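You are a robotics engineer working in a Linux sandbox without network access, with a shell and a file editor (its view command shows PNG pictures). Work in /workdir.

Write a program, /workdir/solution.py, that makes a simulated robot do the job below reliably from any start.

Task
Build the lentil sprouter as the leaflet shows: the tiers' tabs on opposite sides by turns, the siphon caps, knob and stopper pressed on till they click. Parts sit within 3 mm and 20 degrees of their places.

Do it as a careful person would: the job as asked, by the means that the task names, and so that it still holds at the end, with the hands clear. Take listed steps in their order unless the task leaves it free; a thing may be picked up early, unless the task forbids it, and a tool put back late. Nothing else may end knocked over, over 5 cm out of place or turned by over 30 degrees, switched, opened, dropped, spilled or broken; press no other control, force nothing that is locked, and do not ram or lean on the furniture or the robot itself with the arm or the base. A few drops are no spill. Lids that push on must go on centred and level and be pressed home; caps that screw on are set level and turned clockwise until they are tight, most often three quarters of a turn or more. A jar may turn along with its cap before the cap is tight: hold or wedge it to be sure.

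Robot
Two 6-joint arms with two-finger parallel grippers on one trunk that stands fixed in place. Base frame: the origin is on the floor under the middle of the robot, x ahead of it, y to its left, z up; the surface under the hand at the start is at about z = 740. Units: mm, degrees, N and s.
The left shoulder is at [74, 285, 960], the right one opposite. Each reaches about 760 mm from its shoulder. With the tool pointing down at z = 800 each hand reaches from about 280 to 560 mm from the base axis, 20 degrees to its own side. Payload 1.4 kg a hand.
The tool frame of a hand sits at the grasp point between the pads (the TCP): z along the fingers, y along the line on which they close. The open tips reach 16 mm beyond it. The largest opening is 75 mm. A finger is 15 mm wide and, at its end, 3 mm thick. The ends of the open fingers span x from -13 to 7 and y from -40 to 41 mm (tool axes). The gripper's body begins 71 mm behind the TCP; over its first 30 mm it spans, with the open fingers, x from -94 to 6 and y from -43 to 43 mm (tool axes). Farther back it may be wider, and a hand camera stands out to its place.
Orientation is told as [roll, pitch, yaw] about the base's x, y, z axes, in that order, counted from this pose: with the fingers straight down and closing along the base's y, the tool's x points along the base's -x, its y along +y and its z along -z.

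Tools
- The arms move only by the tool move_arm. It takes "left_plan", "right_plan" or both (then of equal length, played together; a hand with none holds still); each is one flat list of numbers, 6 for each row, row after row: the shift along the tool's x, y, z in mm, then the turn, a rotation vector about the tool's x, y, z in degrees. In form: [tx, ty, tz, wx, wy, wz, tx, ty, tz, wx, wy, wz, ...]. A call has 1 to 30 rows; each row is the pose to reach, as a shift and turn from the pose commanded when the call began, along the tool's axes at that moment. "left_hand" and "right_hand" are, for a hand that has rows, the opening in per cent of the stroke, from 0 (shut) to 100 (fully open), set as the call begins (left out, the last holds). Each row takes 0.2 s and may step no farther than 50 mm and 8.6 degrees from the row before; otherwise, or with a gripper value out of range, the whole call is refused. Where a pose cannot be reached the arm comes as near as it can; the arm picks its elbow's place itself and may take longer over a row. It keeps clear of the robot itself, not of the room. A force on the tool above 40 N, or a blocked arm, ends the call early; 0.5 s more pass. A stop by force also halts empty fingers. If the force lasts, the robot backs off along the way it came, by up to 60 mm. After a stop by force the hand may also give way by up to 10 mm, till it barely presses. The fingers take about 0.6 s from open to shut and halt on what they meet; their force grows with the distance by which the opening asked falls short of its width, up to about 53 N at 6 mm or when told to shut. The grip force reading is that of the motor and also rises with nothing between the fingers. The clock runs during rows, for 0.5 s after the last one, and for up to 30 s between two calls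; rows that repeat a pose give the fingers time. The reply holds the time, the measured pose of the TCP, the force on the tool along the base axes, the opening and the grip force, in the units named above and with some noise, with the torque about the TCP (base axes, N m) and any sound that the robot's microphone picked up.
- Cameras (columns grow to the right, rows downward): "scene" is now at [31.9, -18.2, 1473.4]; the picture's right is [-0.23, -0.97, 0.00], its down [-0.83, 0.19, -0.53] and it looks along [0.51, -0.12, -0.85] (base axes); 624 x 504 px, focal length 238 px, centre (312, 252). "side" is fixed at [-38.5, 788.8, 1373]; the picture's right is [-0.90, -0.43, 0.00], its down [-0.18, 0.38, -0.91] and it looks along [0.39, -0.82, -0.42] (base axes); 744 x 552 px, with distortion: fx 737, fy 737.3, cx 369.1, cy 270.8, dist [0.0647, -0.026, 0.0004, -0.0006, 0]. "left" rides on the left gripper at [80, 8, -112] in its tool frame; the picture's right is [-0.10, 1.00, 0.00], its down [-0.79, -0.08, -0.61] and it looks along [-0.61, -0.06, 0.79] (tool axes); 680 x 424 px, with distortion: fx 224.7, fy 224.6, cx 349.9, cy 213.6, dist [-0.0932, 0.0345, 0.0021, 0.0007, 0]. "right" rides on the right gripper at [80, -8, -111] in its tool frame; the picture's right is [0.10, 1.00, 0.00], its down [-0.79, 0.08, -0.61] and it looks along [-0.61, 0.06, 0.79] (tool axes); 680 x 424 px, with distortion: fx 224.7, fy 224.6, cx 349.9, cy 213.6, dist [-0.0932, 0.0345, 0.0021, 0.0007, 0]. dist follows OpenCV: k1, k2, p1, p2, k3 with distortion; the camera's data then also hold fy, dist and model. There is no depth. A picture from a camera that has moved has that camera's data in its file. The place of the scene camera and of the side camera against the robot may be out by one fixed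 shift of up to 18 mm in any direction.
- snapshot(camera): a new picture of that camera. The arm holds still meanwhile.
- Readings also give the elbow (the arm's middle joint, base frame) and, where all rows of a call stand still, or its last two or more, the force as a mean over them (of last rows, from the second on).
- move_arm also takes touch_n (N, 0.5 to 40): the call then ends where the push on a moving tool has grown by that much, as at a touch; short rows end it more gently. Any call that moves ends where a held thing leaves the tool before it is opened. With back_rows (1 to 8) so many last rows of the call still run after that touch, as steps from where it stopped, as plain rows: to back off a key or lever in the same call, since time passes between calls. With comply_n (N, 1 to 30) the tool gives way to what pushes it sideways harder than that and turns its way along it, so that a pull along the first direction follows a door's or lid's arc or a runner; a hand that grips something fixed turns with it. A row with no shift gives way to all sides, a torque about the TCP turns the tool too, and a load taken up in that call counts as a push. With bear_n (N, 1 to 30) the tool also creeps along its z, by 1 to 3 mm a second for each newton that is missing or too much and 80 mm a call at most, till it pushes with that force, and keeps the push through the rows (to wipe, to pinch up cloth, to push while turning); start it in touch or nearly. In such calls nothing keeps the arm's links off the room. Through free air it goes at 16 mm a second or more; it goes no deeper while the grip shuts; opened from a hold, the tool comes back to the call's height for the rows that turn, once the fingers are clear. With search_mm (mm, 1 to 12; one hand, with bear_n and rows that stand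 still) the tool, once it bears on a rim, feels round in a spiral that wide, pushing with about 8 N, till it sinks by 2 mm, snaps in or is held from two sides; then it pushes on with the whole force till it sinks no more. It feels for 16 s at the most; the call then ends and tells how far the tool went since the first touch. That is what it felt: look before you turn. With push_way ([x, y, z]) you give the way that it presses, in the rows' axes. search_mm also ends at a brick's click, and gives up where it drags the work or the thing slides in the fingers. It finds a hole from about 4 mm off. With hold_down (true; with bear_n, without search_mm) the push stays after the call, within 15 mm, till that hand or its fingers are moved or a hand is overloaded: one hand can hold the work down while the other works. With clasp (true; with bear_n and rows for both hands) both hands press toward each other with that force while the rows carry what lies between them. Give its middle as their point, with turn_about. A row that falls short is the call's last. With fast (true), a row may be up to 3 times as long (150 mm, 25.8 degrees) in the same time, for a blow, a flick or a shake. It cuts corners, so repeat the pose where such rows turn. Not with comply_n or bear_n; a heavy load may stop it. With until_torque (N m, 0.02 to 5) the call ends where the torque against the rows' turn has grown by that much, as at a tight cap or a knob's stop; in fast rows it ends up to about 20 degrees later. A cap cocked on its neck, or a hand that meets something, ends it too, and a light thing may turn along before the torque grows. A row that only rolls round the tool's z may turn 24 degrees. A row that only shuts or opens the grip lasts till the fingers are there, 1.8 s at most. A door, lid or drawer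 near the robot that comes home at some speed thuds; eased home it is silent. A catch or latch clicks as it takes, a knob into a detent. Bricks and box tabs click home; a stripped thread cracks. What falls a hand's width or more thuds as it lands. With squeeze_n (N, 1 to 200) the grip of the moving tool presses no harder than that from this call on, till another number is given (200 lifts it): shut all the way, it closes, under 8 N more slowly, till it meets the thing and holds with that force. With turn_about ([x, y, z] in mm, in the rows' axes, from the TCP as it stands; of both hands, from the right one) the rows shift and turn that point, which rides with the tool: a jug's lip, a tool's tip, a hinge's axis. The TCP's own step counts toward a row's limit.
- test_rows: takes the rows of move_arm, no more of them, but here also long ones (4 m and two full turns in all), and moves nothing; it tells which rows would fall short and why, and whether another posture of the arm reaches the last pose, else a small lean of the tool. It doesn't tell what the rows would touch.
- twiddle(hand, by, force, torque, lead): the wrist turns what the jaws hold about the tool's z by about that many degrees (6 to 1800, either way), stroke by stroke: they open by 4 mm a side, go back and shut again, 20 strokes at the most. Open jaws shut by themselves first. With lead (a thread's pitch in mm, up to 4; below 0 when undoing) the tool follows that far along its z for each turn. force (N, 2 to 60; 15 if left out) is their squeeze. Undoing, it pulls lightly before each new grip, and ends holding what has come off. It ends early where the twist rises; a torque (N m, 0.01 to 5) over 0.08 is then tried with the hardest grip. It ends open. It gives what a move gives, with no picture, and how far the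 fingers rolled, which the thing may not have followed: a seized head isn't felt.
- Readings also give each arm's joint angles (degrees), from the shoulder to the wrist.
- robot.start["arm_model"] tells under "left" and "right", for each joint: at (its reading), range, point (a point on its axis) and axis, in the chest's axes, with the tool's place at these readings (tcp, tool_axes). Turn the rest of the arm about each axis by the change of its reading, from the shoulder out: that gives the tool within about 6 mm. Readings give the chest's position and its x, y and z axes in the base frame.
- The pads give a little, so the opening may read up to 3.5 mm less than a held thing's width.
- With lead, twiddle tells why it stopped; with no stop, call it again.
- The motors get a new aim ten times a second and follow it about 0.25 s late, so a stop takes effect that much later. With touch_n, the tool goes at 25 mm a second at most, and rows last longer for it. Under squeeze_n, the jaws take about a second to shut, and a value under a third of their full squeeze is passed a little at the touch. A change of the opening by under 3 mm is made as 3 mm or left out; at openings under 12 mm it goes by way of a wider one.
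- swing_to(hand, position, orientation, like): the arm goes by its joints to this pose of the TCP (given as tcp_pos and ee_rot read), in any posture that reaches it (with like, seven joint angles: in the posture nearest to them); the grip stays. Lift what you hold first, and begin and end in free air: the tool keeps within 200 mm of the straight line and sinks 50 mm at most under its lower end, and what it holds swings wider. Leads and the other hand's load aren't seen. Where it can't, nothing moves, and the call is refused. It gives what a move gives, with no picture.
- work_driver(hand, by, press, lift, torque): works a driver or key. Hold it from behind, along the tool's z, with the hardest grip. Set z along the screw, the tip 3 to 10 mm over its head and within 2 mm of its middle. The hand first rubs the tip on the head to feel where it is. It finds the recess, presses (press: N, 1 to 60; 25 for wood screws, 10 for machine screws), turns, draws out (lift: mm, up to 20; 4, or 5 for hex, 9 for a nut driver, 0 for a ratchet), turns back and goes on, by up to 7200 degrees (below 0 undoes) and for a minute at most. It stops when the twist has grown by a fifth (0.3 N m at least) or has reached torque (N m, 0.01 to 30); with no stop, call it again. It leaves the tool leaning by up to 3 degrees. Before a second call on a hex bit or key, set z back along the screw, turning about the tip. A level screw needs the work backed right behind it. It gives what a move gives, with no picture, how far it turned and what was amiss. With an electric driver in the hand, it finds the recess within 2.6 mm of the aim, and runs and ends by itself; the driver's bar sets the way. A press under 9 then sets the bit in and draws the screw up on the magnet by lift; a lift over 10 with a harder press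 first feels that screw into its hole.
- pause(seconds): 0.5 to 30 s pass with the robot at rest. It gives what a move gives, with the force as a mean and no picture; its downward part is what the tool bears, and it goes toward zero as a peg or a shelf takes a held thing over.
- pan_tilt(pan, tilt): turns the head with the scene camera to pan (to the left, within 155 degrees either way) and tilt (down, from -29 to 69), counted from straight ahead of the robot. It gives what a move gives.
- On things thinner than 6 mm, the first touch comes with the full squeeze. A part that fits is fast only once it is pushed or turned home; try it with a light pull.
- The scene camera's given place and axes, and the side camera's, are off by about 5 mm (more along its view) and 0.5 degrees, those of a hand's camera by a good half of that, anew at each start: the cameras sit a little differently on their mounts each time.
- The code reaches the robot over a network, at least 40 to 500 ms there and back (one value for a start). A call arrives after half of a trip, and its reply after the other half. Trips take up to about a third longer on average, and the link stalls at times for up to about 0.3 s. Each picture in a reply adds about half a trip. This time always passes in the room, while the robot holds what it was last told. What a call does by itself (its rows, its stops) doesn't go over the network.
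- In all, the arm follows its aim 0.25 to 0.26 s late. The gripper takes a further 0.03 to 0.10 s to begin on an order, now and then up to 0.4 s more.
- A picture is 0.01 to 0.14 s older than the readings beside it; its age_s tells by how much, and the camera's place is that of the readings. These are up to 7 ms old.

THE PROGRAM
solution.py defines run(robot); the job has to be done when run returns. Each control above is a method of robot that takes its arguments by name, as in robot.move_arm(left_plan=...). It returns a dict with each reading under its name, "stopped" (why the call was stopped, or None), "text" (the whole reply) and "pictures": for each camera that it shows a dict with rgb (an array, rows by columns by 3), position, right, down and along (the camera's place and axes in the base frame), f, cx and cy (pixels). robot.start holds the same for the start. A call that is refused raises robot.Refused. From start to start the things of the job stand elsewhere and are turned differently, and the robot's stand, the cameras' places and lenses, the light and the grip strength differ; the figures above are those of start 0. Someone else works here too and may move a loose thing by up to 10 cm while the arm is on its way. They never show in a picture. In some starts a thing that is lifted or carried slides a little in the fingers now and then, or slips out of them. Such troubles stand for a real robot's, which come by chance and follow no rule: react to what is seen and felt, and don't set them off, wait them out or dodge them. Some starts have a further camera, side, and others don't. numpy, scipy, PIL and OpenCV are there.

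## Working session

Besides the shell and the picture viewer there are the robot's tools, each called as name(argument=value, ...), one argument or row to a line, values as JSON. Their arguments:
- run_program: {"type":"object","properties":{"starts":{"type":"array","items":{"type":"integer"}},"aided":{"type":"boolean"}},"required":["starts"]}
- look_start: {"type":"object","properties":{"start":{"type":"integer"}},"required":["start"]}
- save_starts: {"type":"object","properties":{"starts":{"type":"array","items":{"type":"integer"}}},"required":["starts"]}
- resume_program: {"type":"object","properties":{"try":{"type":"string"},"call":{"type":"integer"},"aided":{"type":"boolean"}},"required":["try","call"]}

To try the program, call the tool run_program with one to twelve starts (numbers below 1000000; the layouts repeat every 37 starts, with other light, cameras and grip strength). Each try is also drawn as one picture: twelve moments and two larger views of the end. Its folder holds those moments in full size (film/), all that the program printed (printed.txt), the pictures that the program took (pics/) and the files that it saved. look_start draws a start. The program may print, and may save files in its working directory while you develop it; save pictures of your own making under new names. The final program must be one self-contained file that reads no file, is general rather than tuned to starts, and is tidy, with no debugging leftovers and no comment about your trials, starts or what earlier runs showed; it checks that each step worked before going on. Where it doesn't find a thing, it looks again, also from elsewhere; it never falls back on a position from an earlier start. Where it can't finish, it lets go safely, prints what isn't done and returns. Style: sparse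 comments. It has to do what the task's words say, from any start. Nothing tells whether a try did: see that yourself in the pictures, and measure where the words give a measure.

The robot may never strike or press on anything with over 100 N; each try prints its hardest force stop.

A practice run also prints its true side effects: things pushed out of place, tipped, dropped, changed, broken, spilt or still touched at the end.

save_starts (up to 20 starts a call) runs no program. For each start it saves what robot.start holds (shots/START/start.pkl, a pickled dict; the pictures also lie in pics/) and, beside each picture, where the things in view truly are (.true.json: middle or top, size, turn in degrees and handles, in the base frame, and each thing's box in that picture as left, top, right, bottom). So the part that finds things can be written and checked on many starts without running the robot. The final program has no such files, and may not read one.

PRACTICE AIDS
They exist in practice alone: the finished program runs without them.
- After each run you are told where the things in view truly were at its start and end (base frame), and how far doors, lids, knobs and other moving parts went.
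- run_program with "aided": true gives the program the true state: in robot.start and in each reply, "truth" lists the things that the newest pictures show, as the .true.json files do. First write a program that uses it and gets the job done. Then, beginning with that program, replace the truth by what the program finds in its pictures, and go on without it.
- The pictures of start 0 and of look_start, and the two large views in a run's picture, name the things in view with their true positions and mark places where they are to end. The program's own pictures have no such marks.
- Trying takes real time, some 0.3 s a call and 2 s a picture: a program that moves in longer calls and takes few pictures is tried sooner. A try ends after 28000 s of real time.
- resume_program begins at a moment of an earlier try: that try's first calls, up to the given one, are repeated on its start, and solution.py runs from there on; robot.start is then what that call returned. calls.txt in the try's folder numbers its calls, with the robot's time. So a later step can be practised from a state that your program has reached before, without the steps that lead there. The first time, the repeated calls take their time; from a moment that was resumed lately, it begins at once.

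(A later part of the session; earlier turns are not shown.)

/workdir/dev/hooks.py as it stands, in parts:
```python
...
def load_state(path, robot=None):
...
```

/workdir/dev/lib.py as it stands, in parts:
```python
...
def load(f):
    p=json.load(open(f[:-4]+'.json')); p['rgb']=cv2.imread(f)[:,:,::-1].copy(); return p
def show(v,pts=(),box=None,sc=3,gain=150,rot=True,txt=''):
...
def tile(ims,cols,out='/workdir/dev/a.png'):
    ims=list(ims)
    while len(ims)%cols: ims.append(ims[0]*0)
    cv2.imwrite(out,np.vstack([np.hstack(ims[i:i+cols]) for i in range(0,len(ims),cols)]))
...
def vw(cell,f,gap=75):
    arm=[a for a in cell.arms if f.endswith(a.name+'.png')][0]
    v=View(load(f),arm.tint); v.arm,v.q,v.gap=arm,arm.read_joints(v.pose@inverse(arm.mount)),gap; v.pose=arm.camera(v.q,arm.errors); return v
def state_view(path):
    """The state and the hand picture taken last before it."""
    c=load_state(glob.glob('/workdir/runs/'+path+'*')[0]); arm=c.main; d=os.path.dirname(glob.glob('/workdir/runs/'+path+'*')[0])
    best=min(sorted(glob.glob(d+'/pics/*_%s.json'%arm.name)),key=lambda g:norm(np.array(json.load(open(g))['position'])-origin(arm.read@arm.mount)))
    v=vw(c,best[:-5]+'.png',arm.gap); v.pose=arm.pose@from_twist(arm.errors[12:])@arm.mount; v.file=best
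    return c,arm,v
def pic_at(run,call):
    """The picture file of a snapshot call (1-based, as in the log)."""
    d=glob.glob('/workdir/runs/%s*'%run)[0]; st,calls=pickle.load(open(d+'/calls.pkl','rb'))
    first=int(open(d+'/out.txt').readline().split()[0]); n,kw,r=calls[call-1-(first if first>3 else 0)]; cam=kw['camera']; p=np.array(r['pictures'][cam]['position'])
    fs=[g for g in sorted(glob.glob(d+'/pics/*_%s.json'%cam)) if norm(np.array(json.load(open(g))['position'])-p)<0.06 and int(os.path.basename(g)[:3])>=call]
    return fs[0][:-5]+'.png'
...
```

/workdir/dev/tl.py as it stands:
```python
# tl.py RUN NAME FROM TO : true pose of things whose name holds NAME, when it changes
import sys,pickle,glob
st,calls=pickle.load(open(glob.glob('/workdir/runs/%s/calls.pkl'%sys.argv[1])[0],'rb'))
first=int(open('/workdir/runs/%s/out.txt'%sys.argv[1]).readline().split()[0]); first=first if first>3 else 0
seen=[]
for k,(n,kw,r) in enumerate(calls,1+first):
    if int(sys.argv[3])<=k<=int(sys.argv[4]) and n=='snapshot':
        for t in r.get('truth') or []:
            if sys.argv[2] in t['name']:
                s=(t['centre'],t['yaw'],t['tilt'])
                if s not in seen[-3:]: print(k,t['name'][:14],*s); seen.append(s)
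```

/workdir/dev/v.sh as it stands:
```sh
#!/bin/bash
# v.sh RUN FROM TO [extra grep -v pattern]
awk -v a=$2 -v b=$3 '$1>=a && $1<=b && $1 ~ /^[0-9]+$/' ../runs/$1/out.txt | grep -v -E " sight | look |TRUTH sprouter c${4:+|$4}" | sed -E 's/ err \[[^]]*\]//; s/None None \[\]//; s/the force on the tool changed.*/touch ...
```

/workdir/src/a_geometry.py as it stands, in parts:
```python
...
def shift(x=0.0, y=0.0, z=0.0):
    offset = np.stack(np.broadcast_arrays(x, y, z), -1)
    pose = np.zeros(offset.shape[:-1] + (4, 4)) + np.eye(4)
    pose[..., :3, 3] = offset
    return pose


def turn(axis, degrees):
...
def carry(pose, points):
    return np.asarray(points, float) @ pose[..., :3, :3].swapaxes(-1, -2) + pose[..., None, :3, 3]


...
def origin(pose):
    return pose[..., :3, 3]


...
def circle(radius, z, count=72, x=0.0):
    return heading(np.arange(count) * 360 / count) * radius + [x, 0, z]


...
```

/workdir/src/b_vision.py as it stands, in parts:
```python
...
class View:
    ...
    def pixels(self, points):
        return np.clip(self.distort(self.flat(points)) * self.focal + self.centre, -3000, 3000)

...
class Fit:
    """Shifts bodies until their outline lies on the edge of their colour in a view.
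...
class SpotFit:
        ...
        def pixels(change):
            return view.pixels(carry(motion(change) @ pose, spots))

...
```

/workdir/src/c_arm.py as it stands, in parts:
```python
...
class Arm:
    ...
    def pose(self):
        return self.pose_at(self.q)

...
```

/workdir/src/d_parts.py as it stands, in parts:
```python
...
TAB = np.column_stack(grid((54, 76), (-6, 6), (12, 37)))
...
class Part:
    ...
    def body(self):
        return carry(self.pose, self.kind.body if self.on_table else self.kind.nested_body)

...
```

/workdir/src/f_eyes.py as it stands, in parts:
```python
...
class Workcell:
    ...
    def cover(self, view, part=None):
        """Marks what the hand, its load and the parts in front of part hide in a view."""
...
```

```bash
cd /workdir/dev; grep " poke " ../runs/031_start13/out.txt | awk '$1>432 && $1<500' | cut -c1-80 | tr -s ' ' | tr '\n' ';'; echo; grep -h " held " ../runs/031*/out.txt | awk '$4!="lid" && $5!="tier"' | tr -s ' ' | sed -E 's/siphon //; s/Fit shown//; s/\[\]//; s/^ ?[0-9]+ [0-9.]+ held//' | sort | awk '{printf "%s;", $0}' | cut -c1-2500; echo;  grep -h " held " ../runs/031*/out.txt | awk '$4=="lid"' | tr -s ' ' | cut -c1-100
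```

```text
436 632.6 poke [0. 0. 0.] [0.28 0.36 4.18];441 637.9 poke [-1. -1. 0.] [ 0.27 -1.38 4.16];448 646.6 poke [-2. 0.5 0. ] [-0.39 -0.18 -4.26];452 650.4 poke [-2. 1. 0.] [-0.88 1.42 3.11];459 659.3 poke [2.5 0.5 0. ] [ 4.21 -0.72 -3.32];464 665.0 poke [2. 1. 0.] [ 8.33 -1.9 -0.29];470 671.1 poke [2. 1. 0.] [ 4.05 -0.3 3.45];475 676.1 poke [-2.5 -1. 0. ] [-1.25 -1.61 4.81];479 679.7 poke [2. 1. 0.] [2.31 1.32 4.7 ];485 686.0 poke [-3. 0.5 0. ] [-0.03 0.34 4.51];490 690.9 poke [-3. 0.5 0. ] [-2.91 -0.32 3.41];494 694.8 poke [ 2. -1.5 0. ] [ 2.73 -1.74 4.52];
 cap  0.25 q 0.40 [ 0.02 0.04 -0.86] ; cap  0.25 q 1.00 [ 0.15 -0.11 -0.73] ; cap  0.26 q 0.29 [-0.05 0.16 2.32] ; cap  0.26 q 0.48 [-0.1 0.09 -1.18] ; cap  0.26 q 0.76 [-0.24 0.08 -3.16] ; cap  0.28 q 0.41 [-0. -0.02 -0.78] ; cap  0.28 q 0.50 [ 0.01 -0. -0.8 ] ; cap  0.28 q 0.50 [ 0.07 -0.06 -0.86] ; cap  0.28 q 0.50 [ 0.12 0.05 -0.23] ; cap  0.28 q 0.50 [ 0.21 0.06 -0.4 ] ; cap  0.28 q 0.50 [-0.02 0.02 0.85] ; cap  0.28 q 0.50 [-0.1 -0.04 -0.63] ; cap  0.28 q 0.64 [ 0.16 -0. 0.37] ; cap  0.28 q 0.64 [-0.04 0.03 -0.55] ; cap  0.28 q 0.82 [-0.07 0.1 -3.18] ; cap  0.28 q 0.82 [-0.08 0.17 -0.31] ; cap  0.28 q 0.82 [-0.09 0.11 -0.59] ; cap  0.28 q 0.86 [-0.08 0.07 0.31] ; cap  0.28 q 0.95 [0.21 0. 0.52] ; cap  0.28 q 1.00 [ 0.04 0.11 -1.07] ; cap  0.28 q 1.00 [ 0.04 0.24 -0.37] ; cap  0.28 q 1.00 [-0. -0.05 -0.63] ; cap  0.28 q 1.00 [0.02 0.01 0. ] ; cap  0.29 q 0.87 [-0. 0.21 -1.17] ; cap  0.30 q 0.50 [-0.01 -0.01 0.37] ; knob  0.26 q 1.00 [0.11 0.16 0.8 ] ; knob  0.28 q 0.91 [0.12 0.15 0.75] ; knob  0.28 q 1.00 [ 0.03 0.11 -0.82] ; knob  0.28 q 1.00 [ 0.07 0.19 -0.6 ] ; knob  0.28 q 1.00 [ 0.12 0.14 -0.54] ; knob  0.28 q 1.00 [ 0.23 -0.1 0.46] ; knob  0.28 q 1.00 [-0.06 0.16 -1.38] ; stopper  0.31 q 0.52 [-0.01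 0.03 0.75] ; stopper  0.33 q 0.46 [ 0.12 0.33 -0.38] ; stopper  0.33 q 0.54 [-0.01 0.06 0.07] ; stopper  0.33 q 0.54 [0.2 0.15 0.8 ] ; stopper  0.34 q 0.52 [-0.07 0.09 -0.69] ; stopper  0.34 q 0.56 [0.01 0.01 0.06] ; stopper  0.34 q 1.00 [-0.01 0.28 0.44] ; stopper  0.35 q 0.54 [-0.2 0.15 0.88] ;337 576.1 STOPPED stopped in row 8 (right hand): the held thing left the tool; the commanded pose is now the measured one;337 576.1 play right 21 {} -> [ 365.11 -127.23 900.03] err [ 80.61 205.41 45.42 22.92 12.02 57.68] F [ 0. -0.1 -0.8] gap 0.0 stopped in row 8 (right hand): the held thing left the tool; the commanded pose is now the measured one thud ;

342 482.9 held lid SpotFit shown 0.69 q 1.00 [-0.08 -0.24 0.19] [ 0.49 -0.04]
369 511.9 held lid SpotFit shown 0.69 q 1.00 [0.24 0.14 0.23] [-0.08 -0.23]
345 516.4 held lid SpotFit shown 0.92 q 1.00 [ 0.46 -0.74 0.21] [-0.31 -0.1 ]
307 454.0 held lid SpotFit shown 0.92 q 1.00 [ 0.65 -0.19 0. ] [-0. 0.11]
297 438.3 held lid SpotFit shown 0.77 q 1.00 [ 0.19 -0.31 0.3 ] [-0.05 0.08]
249 416.2 held lid SpotFit shown 0.85 q 1.00 [ 0.12 0.3 -0.1 ] [-0.16 0.18]
700 955.0 held lid SpotFit shown 0.69 q 1.00 [ 0.2 0.02 -0.45] [ 0.04 -0.32]
534 867.0 held lid SpotFit shown 0.92 q 1.00 [ 0.13 0.66 -0.34] [0.16 0.32]
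282 492.4 held lid SpotFit shown 1.00 q 1.00 [0.02 0.57 0.5 ] [-0.31 -0.02]
308 529.8 held lid SpotFit shown 0.77 q 1.00 [0.73 0.13 0.89] [-0.43 -0.09]
```

```bash
cd /workdir/dev; cat > e15.py <<'E'
exec(open('lib.py').read())
ims=[]
for f in sorted(glob.glob('../runs/031*/state*over_stopper*'))[:6]+sorted(glob.glob('../runs/031*/state*over_cap*'))[::3][:8]+sorted(glob.glob('../runs/031*/state*over_knob*'))[:4]:
    c,arm,v=state_view(f[8:-4]); part=arm.held; c.cover(v,part); pose=arm.pose@arm.grip; across=arm.pose[:3,1]
    fit=Fit(v,[carry(pose,part.kind.body)],part.colour,(0.5,0.5,5),(10,6,3,2.5),80,usable=lambda points: np.abs((points-origin(pose))@across)<0.55*part.kind.radius)
    px,n,miss,ok=fit.debug
    ims.append(show(v,[px[ok&(abs(miss)<1)],px[ok&(abs(miss)>=1)],px[~ok][::3]],(v.pixels(origin(pose@shift(z=11))),60,60),5,txt='%s q%.2f'%(f[17:19],fit.quality)))
tile(ims,6)
E
python e15.py
```

```text
(no output)
```

View /workdir/dev/a.png

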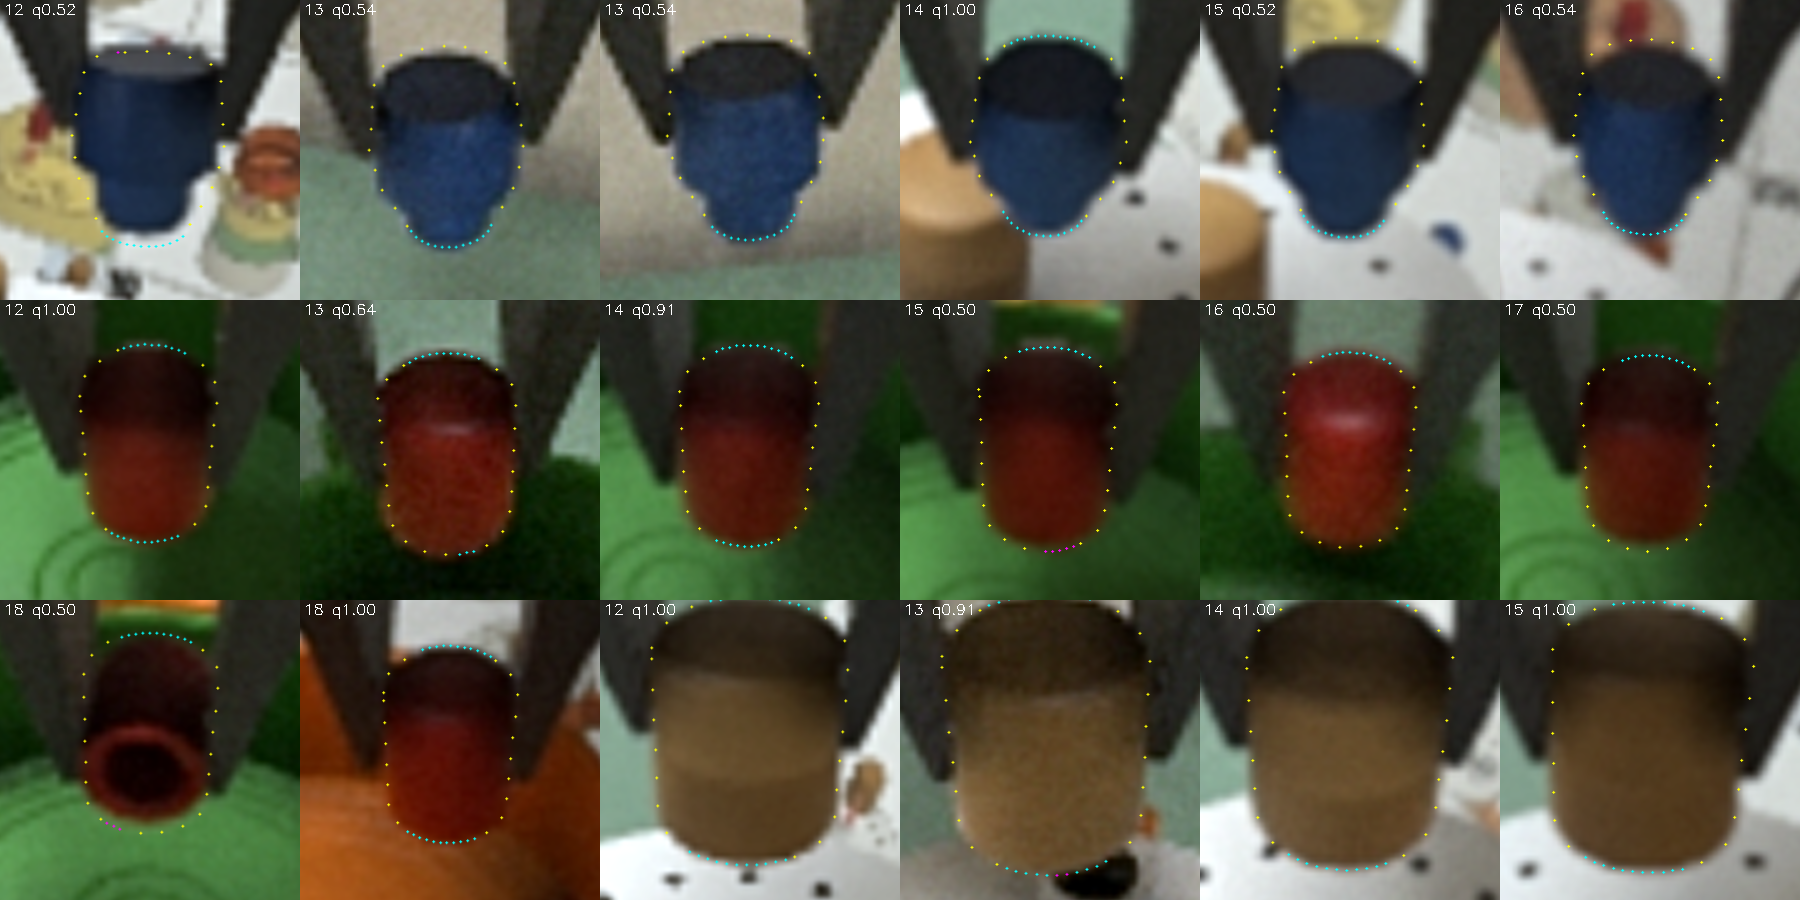

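```bash
cd /workdir/dev; python tl.py 031_start18 siphon 60 470 | awk '{k=$4" "$5" "$6; if (!(k in s)) print; s[k]=1}'; grep -E "siphon|  end |set down|posture" ../runs/031_start18/out.txt | grep -v -E "TRUTH|sight" | awk '($1>55 && $1<100) || ($1>330 && $1<470)' | tr -s ' ' | cut -c1-110
```

```text
62 siphon cap [372.0, -255.0, 749.0] 178.0 89
62 siphon cap [398.0, -173.0, 751.0] -60.0 0
62 siphon cap [440.0, -149.0, 749.0] -122.0 89
76 siphon cap [557.0, -387.0, 793.0] -160.0 25
80 siphon cap [557.0, -392.0, 756.0] -161.0 25
83 siphon cap [572.0, -392.0, 749.0] -179.0 89
99 siphon cap [530.0, -224.0, 846.0] -167.0 86
172 siphon cap [529.0, -228.0, 829.0] -165.0 86
177 siphon cap [504.0, -393.0, 793.0] 32.0 86
181 siphon cap [505.0, -394.0, 750.0] 34.0 86
184 siphon cap [502.0, -394.0, 749.0] 110.0 89
201 siphon cap [413.0, -261.0, 793.0] -80.0 24
205 siphon cap [414.0, -261.0, 756.0] -81.0 22
208 siphon cap [416.0, -263.0, 790.0] -81.0 23
211 siphon cap [410.0, -197.0, 751.0] -76.0 0
225 siphon cap [526.0, -226.0, 842.0] 106.0 1
238 siphon cap [531.0, -235.0, 805.0] 106.0 0
286 siphon cap [532.0, -174.0, 883.0] -88.0 1
300 siphon cap [530.0, -187.0, 841.0] -87.0 0
330 siphon cap [530.0, -188.0, 841.0] -87.0 0
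349 siphon cap [499.0, -393.0, 749.0] 6.0 93
354 siphon cap [497.0, -392.0, 749.0] 121.0 89
412 siphon cap [399.0, -119.0, 795.0] 151.0 23
416 siphon cap [394.0, -118.0, 756.0] 150.0 22
419 siphon cap [394.0, -115.0, 790.0] 150.0 24
422 siphon cap [442.0, -107.0, 751.0] -15.0 180
435 siphon cap [398.0, -115.0, 794.0] 55.0 121
439 siphon cap [396.0, -117.0, 752.0] 56.0 120
442 siphon cap [402.0, -110.0, 749.0] -149.0 89
458 siphon cap [397.0, -117.0, 794.0] -79.0 24
462 siphon cap [395.0, -118.0, 753.0] -78.0 22
465 siphon cap [393.0, -110.0, 751.0] -78.0 0
 62 99.6 end [ 435.29 -145.13 749.19] facing -0.75 width 13.0 ratio 0.27
 62 99.6 choose right siphon cap 63 merit 229 of 289, cost 28 lean 24 [ 26.22 37.52 107.71 20.27 110.16 52.25]
 72 120.1 grip siphon cap [ 0.11 0.18 0. -0. 0.21 0.17]
 79 135.9 set down [ 1.19 -2.42 4.72]
 87 149.5 MOVED [('siphon cap', array([16.88, -1.08, 0.54]))] GONE [] of 1
 87 149.5 end [ 566.18 -389.04 751.01] facing 0.76 width 14.3 ratio 1.15
 87 149.5 choose right siphon cap 84 merit 247 of 374, cost 0 lean 20 [-11.25 57.36 68.52 36.16 80.82 -31.39] 
 95 159.4 grip siphon cap [-0.04 -0.04 0.95 -0.2 -0.01 -0.32]
 99 167.1 held siphon cap Fit shown 0.26 q 0.29 [-0.05 0.16 2.32] []
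340 526.3 end [ 496.52 -387.22 751.01] facing 0.80 width 13.8 ratio 1.14
340 526.3 choose right siphon cap 131 merit 252 of 375, cost -0 lean 15 [-11.73 47.03 87.8 33.26 80.97 -42.41]
348 539.8 TROUBLE the fingers missed the siphon cap 
394 607.0 posture siphon cap [ 490.82 -385.89 740. ] standing 0.72 lying 0.06 119.99999999999999
394 607.0 find siphon cap 0.98 0.06 [ 490.82 -385.89 740. ]
394 607.0 posture siphon cap [383.32 309.11 740. ] standing 0.49 lying 0.38 90.0
394 607.0 find siphon cap 0.72 0.38 [383.32 309.11 740. ]
394 607.0 posture siphon cap [403.32 186.61 740. ] standing 0.62 lying 0.48 19.0
394 607.0 find siphon cap 0.64 0.48 [403.32 186.61 740. ]
397 614.9 end [ 492.94 -388.85 749. ] facing 0.71 width 14.0 ratio 0.66
397 614.9 choose right siphon cap 53 merit 168 of 249, cost 8 lean 12 [-11.22 49.07 85.43 35.71 83.06 -42.5 ] 
407 634.1 grip siphon cap [-0.79 0.22 0. -0. -0.01 -0.12]
415 651.2 set down [-0.46 -0.72 2.05]
422 660.8 MOVED [('siphon cap', array([50.38, 9.16, -0.4 ]))] GONE [] of 3
422 660.8 end [ 436.75 -102.62 751. ] facing 0.93 width 17.4 ratio 0.27
422 660.8 choose right siphon cap 195 merit 255 of 149, cost 321 lean 50 [ 42.36 43.85 103.13 23.28 139.32 76.
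431 703.1 grip siphon cap [-0.99 -0.17 0.01 0.03 -0.32 -0.03]
438 716.6 set down [ 0.17 1.43 -0.66]
445 724.4 end [ 398.19 -105.88 748.99] facing 0.75 width 14.2 ratio 0.92
445 724.4 choose right siphon cap 83 merit 232 of 439, cost 8 lean 36 [ 29.56 27.76 133.76 -18.22 90. -1.58] [
454 741.8 grip siphon cap [ 0.38 -0.02 0.63 -0.12 -0. -0.18]
461 756.7 set down [-0.13 -2.87 -1.78]
```

```bash
cd /workdir/dev; W=150 ./v.sh 031_start18 202 209 "travel|TRUTH"; W=150 ./v.sh 031_start18 76 83 "travel|TRUTH"; grep -h "set down" ../runs/03[01]*/out.txt ../runs/029*/out.txt | wc -l; python - <<'E'
exec(open('lib.py').read())
st,calls=pickle.load(open('../runs/031_start18/calls.pkl','rb'))
for k in (205,206,207,208,209,210,211,212):
    n,kw,r=calls[k-1]; print(k,n,{a:b for a,b in kw.items() if 'plan' not in a},r.get('time_s'),r.get('right_finger_gap'),r.get('right_gripper_force'),r.get('stopped'))
E
```

```text
202 321.1 play right 2 {} -> [406.35 -266.38 779.64] F [0.8 0.1 0.1] gap 21.4 
203 324.5 play right 18 {'touch_n': 4} -> [406.19 -266.32 760.65] F [0.4 -0.9 0.4] gap 21.4 stopped in row 13 (right hand): touch
204 326.0 play right 8 {'touch_n': 4} -> [407.28 -265.45 760.56] F [1.4 -1.4 -0.5] gap 21.4 stopped in row 4 (right hand): touch
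204 326.0 set down [0.56 1.56 3.19]
206 328.1 play right 4 {'right_hand': 42.666666666666664} -> [407.12 -264.03 764.88] F [0. -1.6 2. ] gap 32.0 
207 330.1 play right 5 {} -> [408.28 -265.04 799.87] F [1.2 -0.8 -0.8] gap 32.3 
 77 131.4 play right 2 {} -> [540.43 -384.08 779.69] F [-0.1 0. -0.5] gap 21.4 
 78 134.5 play right 17 {'touch_n': 4} -> [542.7 -383.41 762.39] F [1.1 -0.1 -0.1] gap 21.4 stopped in row 12 (right hand): touch
 79 135.9 play right 9 {'touch_n': 4} -> [542.51 -384.7 762.38] F [1. -0.7 -1. ] gap 21.4 stopped in row 3 (right hand): touch
 79 135.9 set down [1.19 -2.42 4.72]
 81 138.0 play right 4 {'right_hand': 42.666666666666664} -> [544.09 -384.03 767.18] F [1.7 0.9 0.1] gap 32.3 
 82 140.0 play right 6 {} -> [541.52 -383.21 803.47] F [0.6 -0.5 -1.7] gap 32.3 
39
205 snapshot {'camera': 'side'} None None None None
206 move_arm {'right_hand': 42.666666666666664} 328.1 32.0 0.1 None
207 move_arm {} 330.1 32.3 0.1 None
208 snapshot {'camera': 'side'} None None None None
209 test_rows {} None None None None
210 move_arm {} 335.0 32.3 0.0 None
211 snapshot {'camera': 'right'} None None None None
212 test_rows {} None None None None
```

```bash
cd /workdir/dev; grep -E "green" ../runs/031_start17/out.txt | grep -v TRUTH | awk '$1<100 || ($1>410 && $1<450)' | tr -s ' ' | cut -c1-120 | head -50
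```

```text
 5 5.6 find green tier 0.93 0.00 [ 673.45 -357.87 740. ]
 11 12.4 sight green tier d 311 shown 1.00 q 0.82 [-2.34 6.08 4.32]
 17 18.9 sight green tier d 585 shown 0.93 q 0.99 [ 3.81 -9.58 -3.94]
 23 26.5 sight green tier d 304 shown 1.00 q 0.85 [ 3.54 0.91 -3.27]
 23 26.5 sight green tier d 587 shown 1.00 q 0.99 [ 3.03 -5.46 -2.55]
 23 26.5 sight green tier d 304 shown 1.00 q 0.85 [ 3.02 1.02 -2.89]
 23 26.5 sight green tier d 587 shown 1.00 q 0.99 [ 3.08 -5.73 -2.37]
 23 26.5 sight green tier d 304 shown 1.00 q 0.85 [ 3.01 0.98 -2.74]
 23 26.5 sight green tier d 587 shown 0.95 q 0.99 [ 3.01 -5.45 -2.29]
 23 26.5 turn green tier d 414 strength 0.00 hole -0.00 tab 0.00 rival 0.00 yaw 0.0 -> 0.0 r 24.0
 23 26.5 turn green tier d 314 strength 0.16 hole 0.16 tab 0.00 rival 0.02 yaw -39.0 -> -39.0 r 24.0
 23 26.5 turn green tier d 496 strength 0.11 hole 0.00 tab 0.00 rival 0.01 yaw -39.0 -> -39.0 r 24.0
 23 26.5 turn green tier d 607 strength 0.09 hole 0.02 tab 0.00 rival 0.03 yaw -39.0 -> -39.0 r 24.0
 23 26.5 turn green tier d 356 strength 0.07 hole 0.00 tab 0.00 rival 0.02 yaw -39.0 -> -39.0 r 24.0
 23 26.5 turn green tier d 391 strength 0.05 hole 0.00 tab 0.00 rival 0.01 yaw -39.0 -> -39.0 r 24.0
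 26 40.8 sight green tier d 294 shown 0.75 q 0.67 [-1.47 -1.2 1.21]
 29 46.2 sight green tier d 233 shown 1.00 q 0.95 [ 3.08 -4.06 -0.01]
 29 46.2 turn green tier d 251 strength 0.14 hole 0.11 tab 0.00 rival 0.02 yaw -39.0 -> -39.0 r 24.0
 32 49.2 sight green tier d 301 shown 1.00 q 0.89 [ 5.39 -2.83 -0.99]
 32 49.2 turn green tier d 318 strength 0.08 hole -0.02 tab 0.00 rival 0.06 yaw -39.0 -> -39.0 r 24.0
 35 52.1 sight green tier d 233 shown 1.00 q 0.89 [ 1.42 1.17 -1.47]
 35 52.1 turn green tier d 249 strength 0.21 hole 0.15 tab 0.00 rival 0.07 yaw -39.0 -> -39.0 r 24.0
 38 54.9 sight green tier d 302 shown 1.00 q 0.90 [ 3.38 -2.17 -0.83]
 38 54.9 turn green tier d 318 strength 0.18 hole 0.04 tab 0.00 rival 0.06 yaw -39.0 -> -39.0 r 24.0
 68 94.2 find green tier 0.72 0.00 [ 662.45 -360.24 740. ]
 72 102.7 sight green tier d 232 shown 1.00 q 0.93 [-0.65 -1.79 -0.93]
 72 102.7 turn green tier d 248 strength 0.05 hole 0.05 tab 0.00 rival 0.02 yaw -39.0 -> -39.0 r 24.0
 75 105.5 sight green tier d 300 shown 1.00 q 0.89 [ 2.5 -0.06 -1.23]
 75 105.5 turn green tier d 311 strength 0.05 hole 0.06 tab 0.00 rival 0.04 yaw -67.5 -> -67.5 r 24.0
 78 108.3 sight green tier d 233 shown 1.00 q 0.90 [-0.38 2.87 -1.04]
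 78 108.3 turn green tier d 247 strength 0.08 hole 0.05 tab 0.00 rival 0.03 yaw -39.0 -> -39.0 r 24.0
 81 111.2 sight green tier d 301 shown 1.00 q 0.89 [ 1.75 -1.02 -1.04]
 81 111.2 turn green tier d 316 strength 0.06 hole 0.01 tab 0.00 rival 0.02 yaw -39.0 -> -39.0 r 24.0
417 556.5 find green tier 0.71 0.00 [ 658.45 -356.24 740. ]
417 556.5 TROUBLE the green tier is not to be found 
422 565.6 sight green tier d 233 shown 1.00 q 0.93 [ 2.76 -4.22 -0.29]
422 565.6 turn green tier d 253 strength 0.18 hole 0.18 tab 0.00 rival 0.04 yaw -39.0 -> -39.0 r 24.0
425 568.5 sight green tier d 302 shown 1.00 q 0.89 [ 2.37 0.4 -0.56]
425 568.5 turn green tier d 317 strength 0.16 hole 0.03 tab 0.00 rival 0.04 yaw -39.0 -> -39.0 r 24.0
428 571.4 sight green tier d 233 shown 1.00 q 0.93 [-0.72 3.1 -0.42]
428 571.4 turn green tier d 247 strength 0.23 hole 0.12 tab 0.00 rival 0.11 yaw -39.0 -> -39.0 r 24.0
428 571.4 choose right green tier 42 merit 248 of 463, cost 0 lean 30 [ -3.19 62.71 56.84 31.18 79.58 -20.61] [ 29.99 59
431 576.2 sight green tier d 182 shown 0.88 q 0.80 [-0.63 0.07 0.64]
434 578.6 sight green tier d 172 shown 0.88 q 0.81 [-0.28 0.96 0.25]
437 581.5 sight green tier d 158 shown 0.88 q 0.79 [-0.11 0.81 0.08]
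438 583.5 grip green tier [-0.35 -0.6 1.46 -0.09 -0.01 -0.14]
442 588.7 held green tier Fit shown 0.80 q 0.86 [0.27 0.68 0.48] [0.37 0.42]
```

```bash
cd /workdir/dev; cat > e16.py <<'E'
exec(open('lib.py').read())
c=load_state('../runs/031_start17/state_026_done2.pkl'); p=c.tiers[0]; ims=[]
for k in (29,32,35,38):
    v=vw(c,pic_at('031_start17',k),75); c.cover(v,p)
    f=Fit(v,[p.body()],'green',(5,5,3)); pose=shift(*p.mark.point+f.shift)@turn(Z,-40)
    ims.append(show(v,[carry(pose,circle(4.4,29.5,12,24)),carry(pose,TAB)],(v.pixels(p.middle),150,130),3,txt=str(k)))
tile(ims,4)
E
python e16.py
```

```text
(no output)
```

View /workdir/dev/a.png

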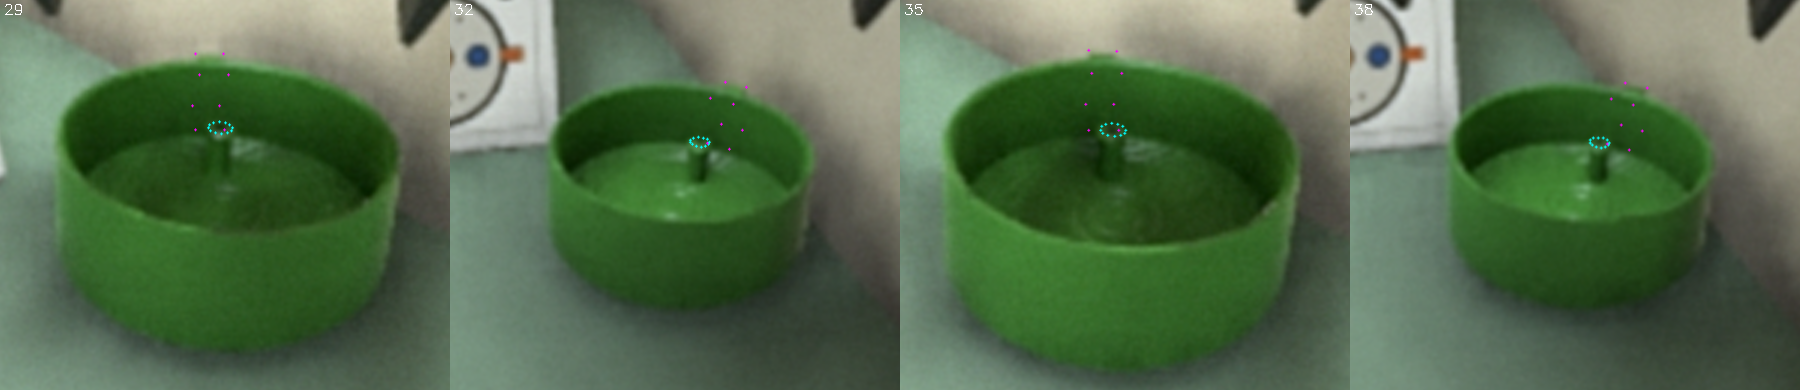

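```bash
cd /workdir/dev; grep -E "sight|MOVED|look|DONE|grip|nested" ../runs/031_start14/out.txt | awk '$1>=183 && $1<=196' | tr -s ' ' | cut -c1-130; echo;  grep -E "sight|MOVED|look|DONE|grip|nested" ../runs/031_start15/out.txt | awk '$1>=165 && $1<=172' | tr -s ' ' | cut -c1-130; W=330 ./v.sh 031_start14 390 397
```

```text
184 264.0 DONE pressing a cap into the yellow tier
187 270.2 sight orange tier d 200 shown 0.93 q 0.94 [9.88 5.7 9.8 ]
187 270.2 MOVED [('orange tier', array([9.88, 5.7 , 9.8 ]))] GONE [] of 1
187 270.2 look right 1 wobble [ 0. -0.07 0.06 0.01 0. -0. ] miss [-0.22 5.84 -8.19]
190 273.7 sight orange tier d 197 shown 1.00 q 0.89 [-10.31 -4.48 1.32]
190 273.7 look right 1 wobble [-0.03 -0.6 0.46 0.04 -0.01 -0.01] miss [-0.02 0.25 -0.3 ]
193 276.5 sight orange tier d 187 shown 0.85 q 0.97 [-1.77 -0.42 0.58]
193 276.5 look right 1 wobble [-0.44 -0.04 0.3 -0.01 -0.05 -0.02] miss [ 0.1 0.08 -0.18]
196 278.9 sight orange tier d 176 shown 0.85 q 0.97 [-0.66 -1.75 -0.51]
196 278.9 look right 1 wobble [-0.06 0.73 0.35 -0.12 0.01 -0.03] miss [ 0.02 -0.05 -0.04]

168 255.4 sight yellow tier d 160 shown 0.93 q 0.85 [11.4 1.08 12.03]
168 255.4 sight siphon cap d 301 shown 1.00 q 0.98 [11.25 6.79 -0.07]
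168 255.4 sight stopper d 280 shown 1.00
168 255.4 MOVED [('yellow tier', array([11.4 , 1.08, 12.03]))] GONE [] of 2
168 255.4 look right 2 wobble [ 0.11 -0.11 -0.07 0.03 0.03 0. ] miss [-0.04 9.21 -7.56 -7.28 4.06 9.88]
171 258.3 sight yellow tier d 160 shown 0.88 q 0.89 [-8.99 -0.23 1.13]
171 258.3 sight orange tier d 320 shown 0.60 q 0.93 [2.73 1.55 0.8 ]
171 258.3 sight siphon cap d 278 shown 1.00 q 0.96 [ 1.73 2.66 -1.23]
171 258.3 look right 3 wobble [ 0.42 -0.91 -0.51 0.22 0.19 -0.03] miss [ 0.01 0.09 -0.1 -0.32 0.15 -0.26 3.3 -2.91 3.67]
390 562.1 play right 6 {} -> [497.59 -295.29 966.75] F [-3. 0.6 -1.2] gap 35.4 
391 562.1 TRUTH sprouter lid [509. -259. 904.] yaw -89.0 tilt 0 [892.0, 916.0]
391 562.1 TRUTH filler stopper [510. -294. 915.] yaw 162.0 tilt 0 [903.0, 926.0]
391 562.1 DONE pressing the stopper on
392 563.9 play right 5 {} -> [507.48 -294.6 1007.28] F [-2.4 -0.1 -1.6] gap 35.4 
392 563.9 travel right [211.55 -387.5 1020. ] [-30.4 -11.42 104.89 84.1 90.09 0.37] cost 391 lack 0 of 27
393 563.9 short right hand would fall short: row 3, 4, 7, 8, 9, 10, 11, 12, 13, 14, 15, 16, 17, 18, 19, 20, 21, 22, 23, 24, 25 (row 3: joint 4 at its end (1 is at the shoulder); short by 7.0 mm and 2.0 degrees; no cl
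394 565.5 play right 21 {'right_hand': 100.0} -> [482.54 -317.64 1013.61] F [-1.8 0.9 -1.5] gap 74.9 None None ['right hand out of reach, approached as far as the arm can: row 3 (row 3: joint 4 at its end (1 is at the shoulder); short by 7.0 mm and 2.0 degrees)']
394 565.5 TROUBLE the arm cannot get there 
395 565.5 travel right [211.55 -387.5 1020. ] [-30.4 -11.42 104.89 84.1 90.09 0.37] cost 351 lack 0 of 27
397 570.4 play right 19 {'right_hand': 100.0} -> [203.15 -386.23 1030.08] F [-0.1 0.1 0.2] gap 74.9 
```

```bash
cd /workdir/dev; grep -E "play|travel|short" ../runs/031_start14/out.txt | awk '$1>=184 && $1<=190' | tr -s ' ' | cut -c1-200;  grep -E "play|travel|short" ../runs/031_start15/out.txt | awk '$1>=165 && $1<=171' | tr -s ' ' | cut -c1-200; python - <<'E'
exec(open('lib.py').read())
for run,ks in (('031_start14',(186,187,189,190)),('031_start15',(167,168,170,171))):
    st,calls=pickle.load(open('../runs/%s/calls.pkl'%run,'rb'))
    for k in ks:
        n,kw,r=calls[k-1]
        if n=='snapshot': p=r['pictures']['right']; print(k,p['position'],p['along'],p.get('age_s'))
        else: print(k,n,r['time_s'],r['right_tcp_pos'],r['right_ee_rot'],r['right_joint angles'],r['pictures'].keys(), [(p['position'],p['along']) for c,p in r['pictures'].items() if c=='right']); print(np.reshape(kw['right_plan'],(-1,6))[-3:])
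E
```

```text
184 264.0 travel right [526.25 -84.95 845.31] [24.08 65.47 33.31 69.13 91.62 14.58] cost 342 lack 1 of 27
186 270.2 play right 22 {} -> [526.85 -85.34 847.36] err [-0.98 -0.45 -1.96 0.24 -0.41 0.54] F [-3. -1.8 -1.6] gap 31.7 None None []
187 270.2 travel right [538.85 -64.64 860.63] [ 25.02 57.33 46. 56.67 79.4 -27.77] cost 70 lack 0 of 27
189 273.7 play right 11 {} -> [538.2 -66.6 858.55] err [ 2.68 -0.6 1.28 -0.29 0.54 0.04] F [ 2.7 1.8 -0.1] gap 31.7 None None []
190 273.7 travel right [465.2 -72.27 819.4 ] [ 29.05 45.39 76.63 44.12 79.18 -40.16] cost 129 lack 0 of 27
165 251.4 play right 5 {} -> [348.66 -80.94 802.79] err [ 0.69 0.6 1.47 -0.11 -0.01 0. ] F [ 0. 0.6 -0.4] gap 16.8 None None []
165 251.4 travel right [ 570.08 -232.1 895.05] [ 5.43 56.87 38.19 70.38 71.32 -58.95] cost 433 lack 0 of 27
167 255.4 play right 14 {} -> [ 573.24 -231.84 898.51] err [-2.8 -3.01 -2.61 0.68 0.05 -0.37] F [-2.8 0.5 -0.9] gap 16.8 None None []
168 255.4 travel right [ 582.9 -230.51 895.08] [ 5.87 57.79 36.79 65.46 75.94 -38.3 ] cost 100 lack 0 of 27
170 258.3 play right 6 {} -> [ 580.9 -229.32 894.55] err [ 0.7 2.32 0.22 -0.62 -0.23 -0.18] F [-2.9 -0.1 -1.3] gap 16.8 None None []
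171 258.3 travel right [ 571.89 -231.05 895.26] [ 5.72 54.8 42.19 65.5 73.4 -48.45] cost 92 lack 0 of 27
186 move_arm 270.2 [533.4, -82.3, 849.4] [1.4, -12.5, 8.6] [24.1, 65.1, 0.0, 33.6, 68.9, 91.9, 15.0] dict_keys([]) []
[[135.34  27.49  -6.63 -16.67   0.06 -86.98]
 [141.23  39.63   6.46 -16.77   0.01 -87.44]
 [146.82  51.01  22.78 -16.77   0.01 -87.44]]
187 [ 433.7 -108.2  940.4] [ 0.74  0.19 -0.64] 0.124
189 move_arm 273.7 [544.9, -63.6, 862.2] [-0.1, -22.0, 54.7] [24.9, 58.1, 0.0, 44.9, 57.7, 79.3, -28.0] dict_keys([]) []
[[-14.43  15.5   -9.23 -10.77  -7.18 -37.73]
 [-16.26  17.23 -10.1  -11.54  -8.16 -41.08]
 [-17.99  18.89 -10.93 -12.2   -9.1  -44.12]]
190 [ 484.3 -162.6  934.4] [ 0.45  0.74 -0.51] 0.127
167 move_arm 255.4 [589.0, -231.7, 904.6] [-4.3, -23.2, 67.9] [5.6, 57.6, 0.0, 36.0, 71.2, 71.8, -58.9] dict_keys([]) []
[[  28.08 -248.32 -141.42    3.63    1.82    2.57]
 [  29.56 -260.72 -126.15    3.64    1.82    2.58]
 [  31.49 -271.2  -109.98    3.64    1.82    2.58]]
168 [ 543.4 -340.   975.7] [ 0.33  0.81 -0.49] 0.123
170 move_arm 258.3 [596.5, -229.1, 901.2] [-1.5, -24.4, 47.3] [5.9, 57.4, 0.0, 37.7, 65.1, 75.3, -38.5] dict_keys([]) []
[[ -2.83   5.69 -16.77   4.27   0.31  13.38]
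 [ -3.26  -2.15  -4.65   5.29   0.21  16.56]
 [ -3.38  -7.95   5.14   6.11   0.09  19.07]]
171 [ 519.8 -319.5  969.7] [ 0.57  0.67 -0.47] 0.117
```

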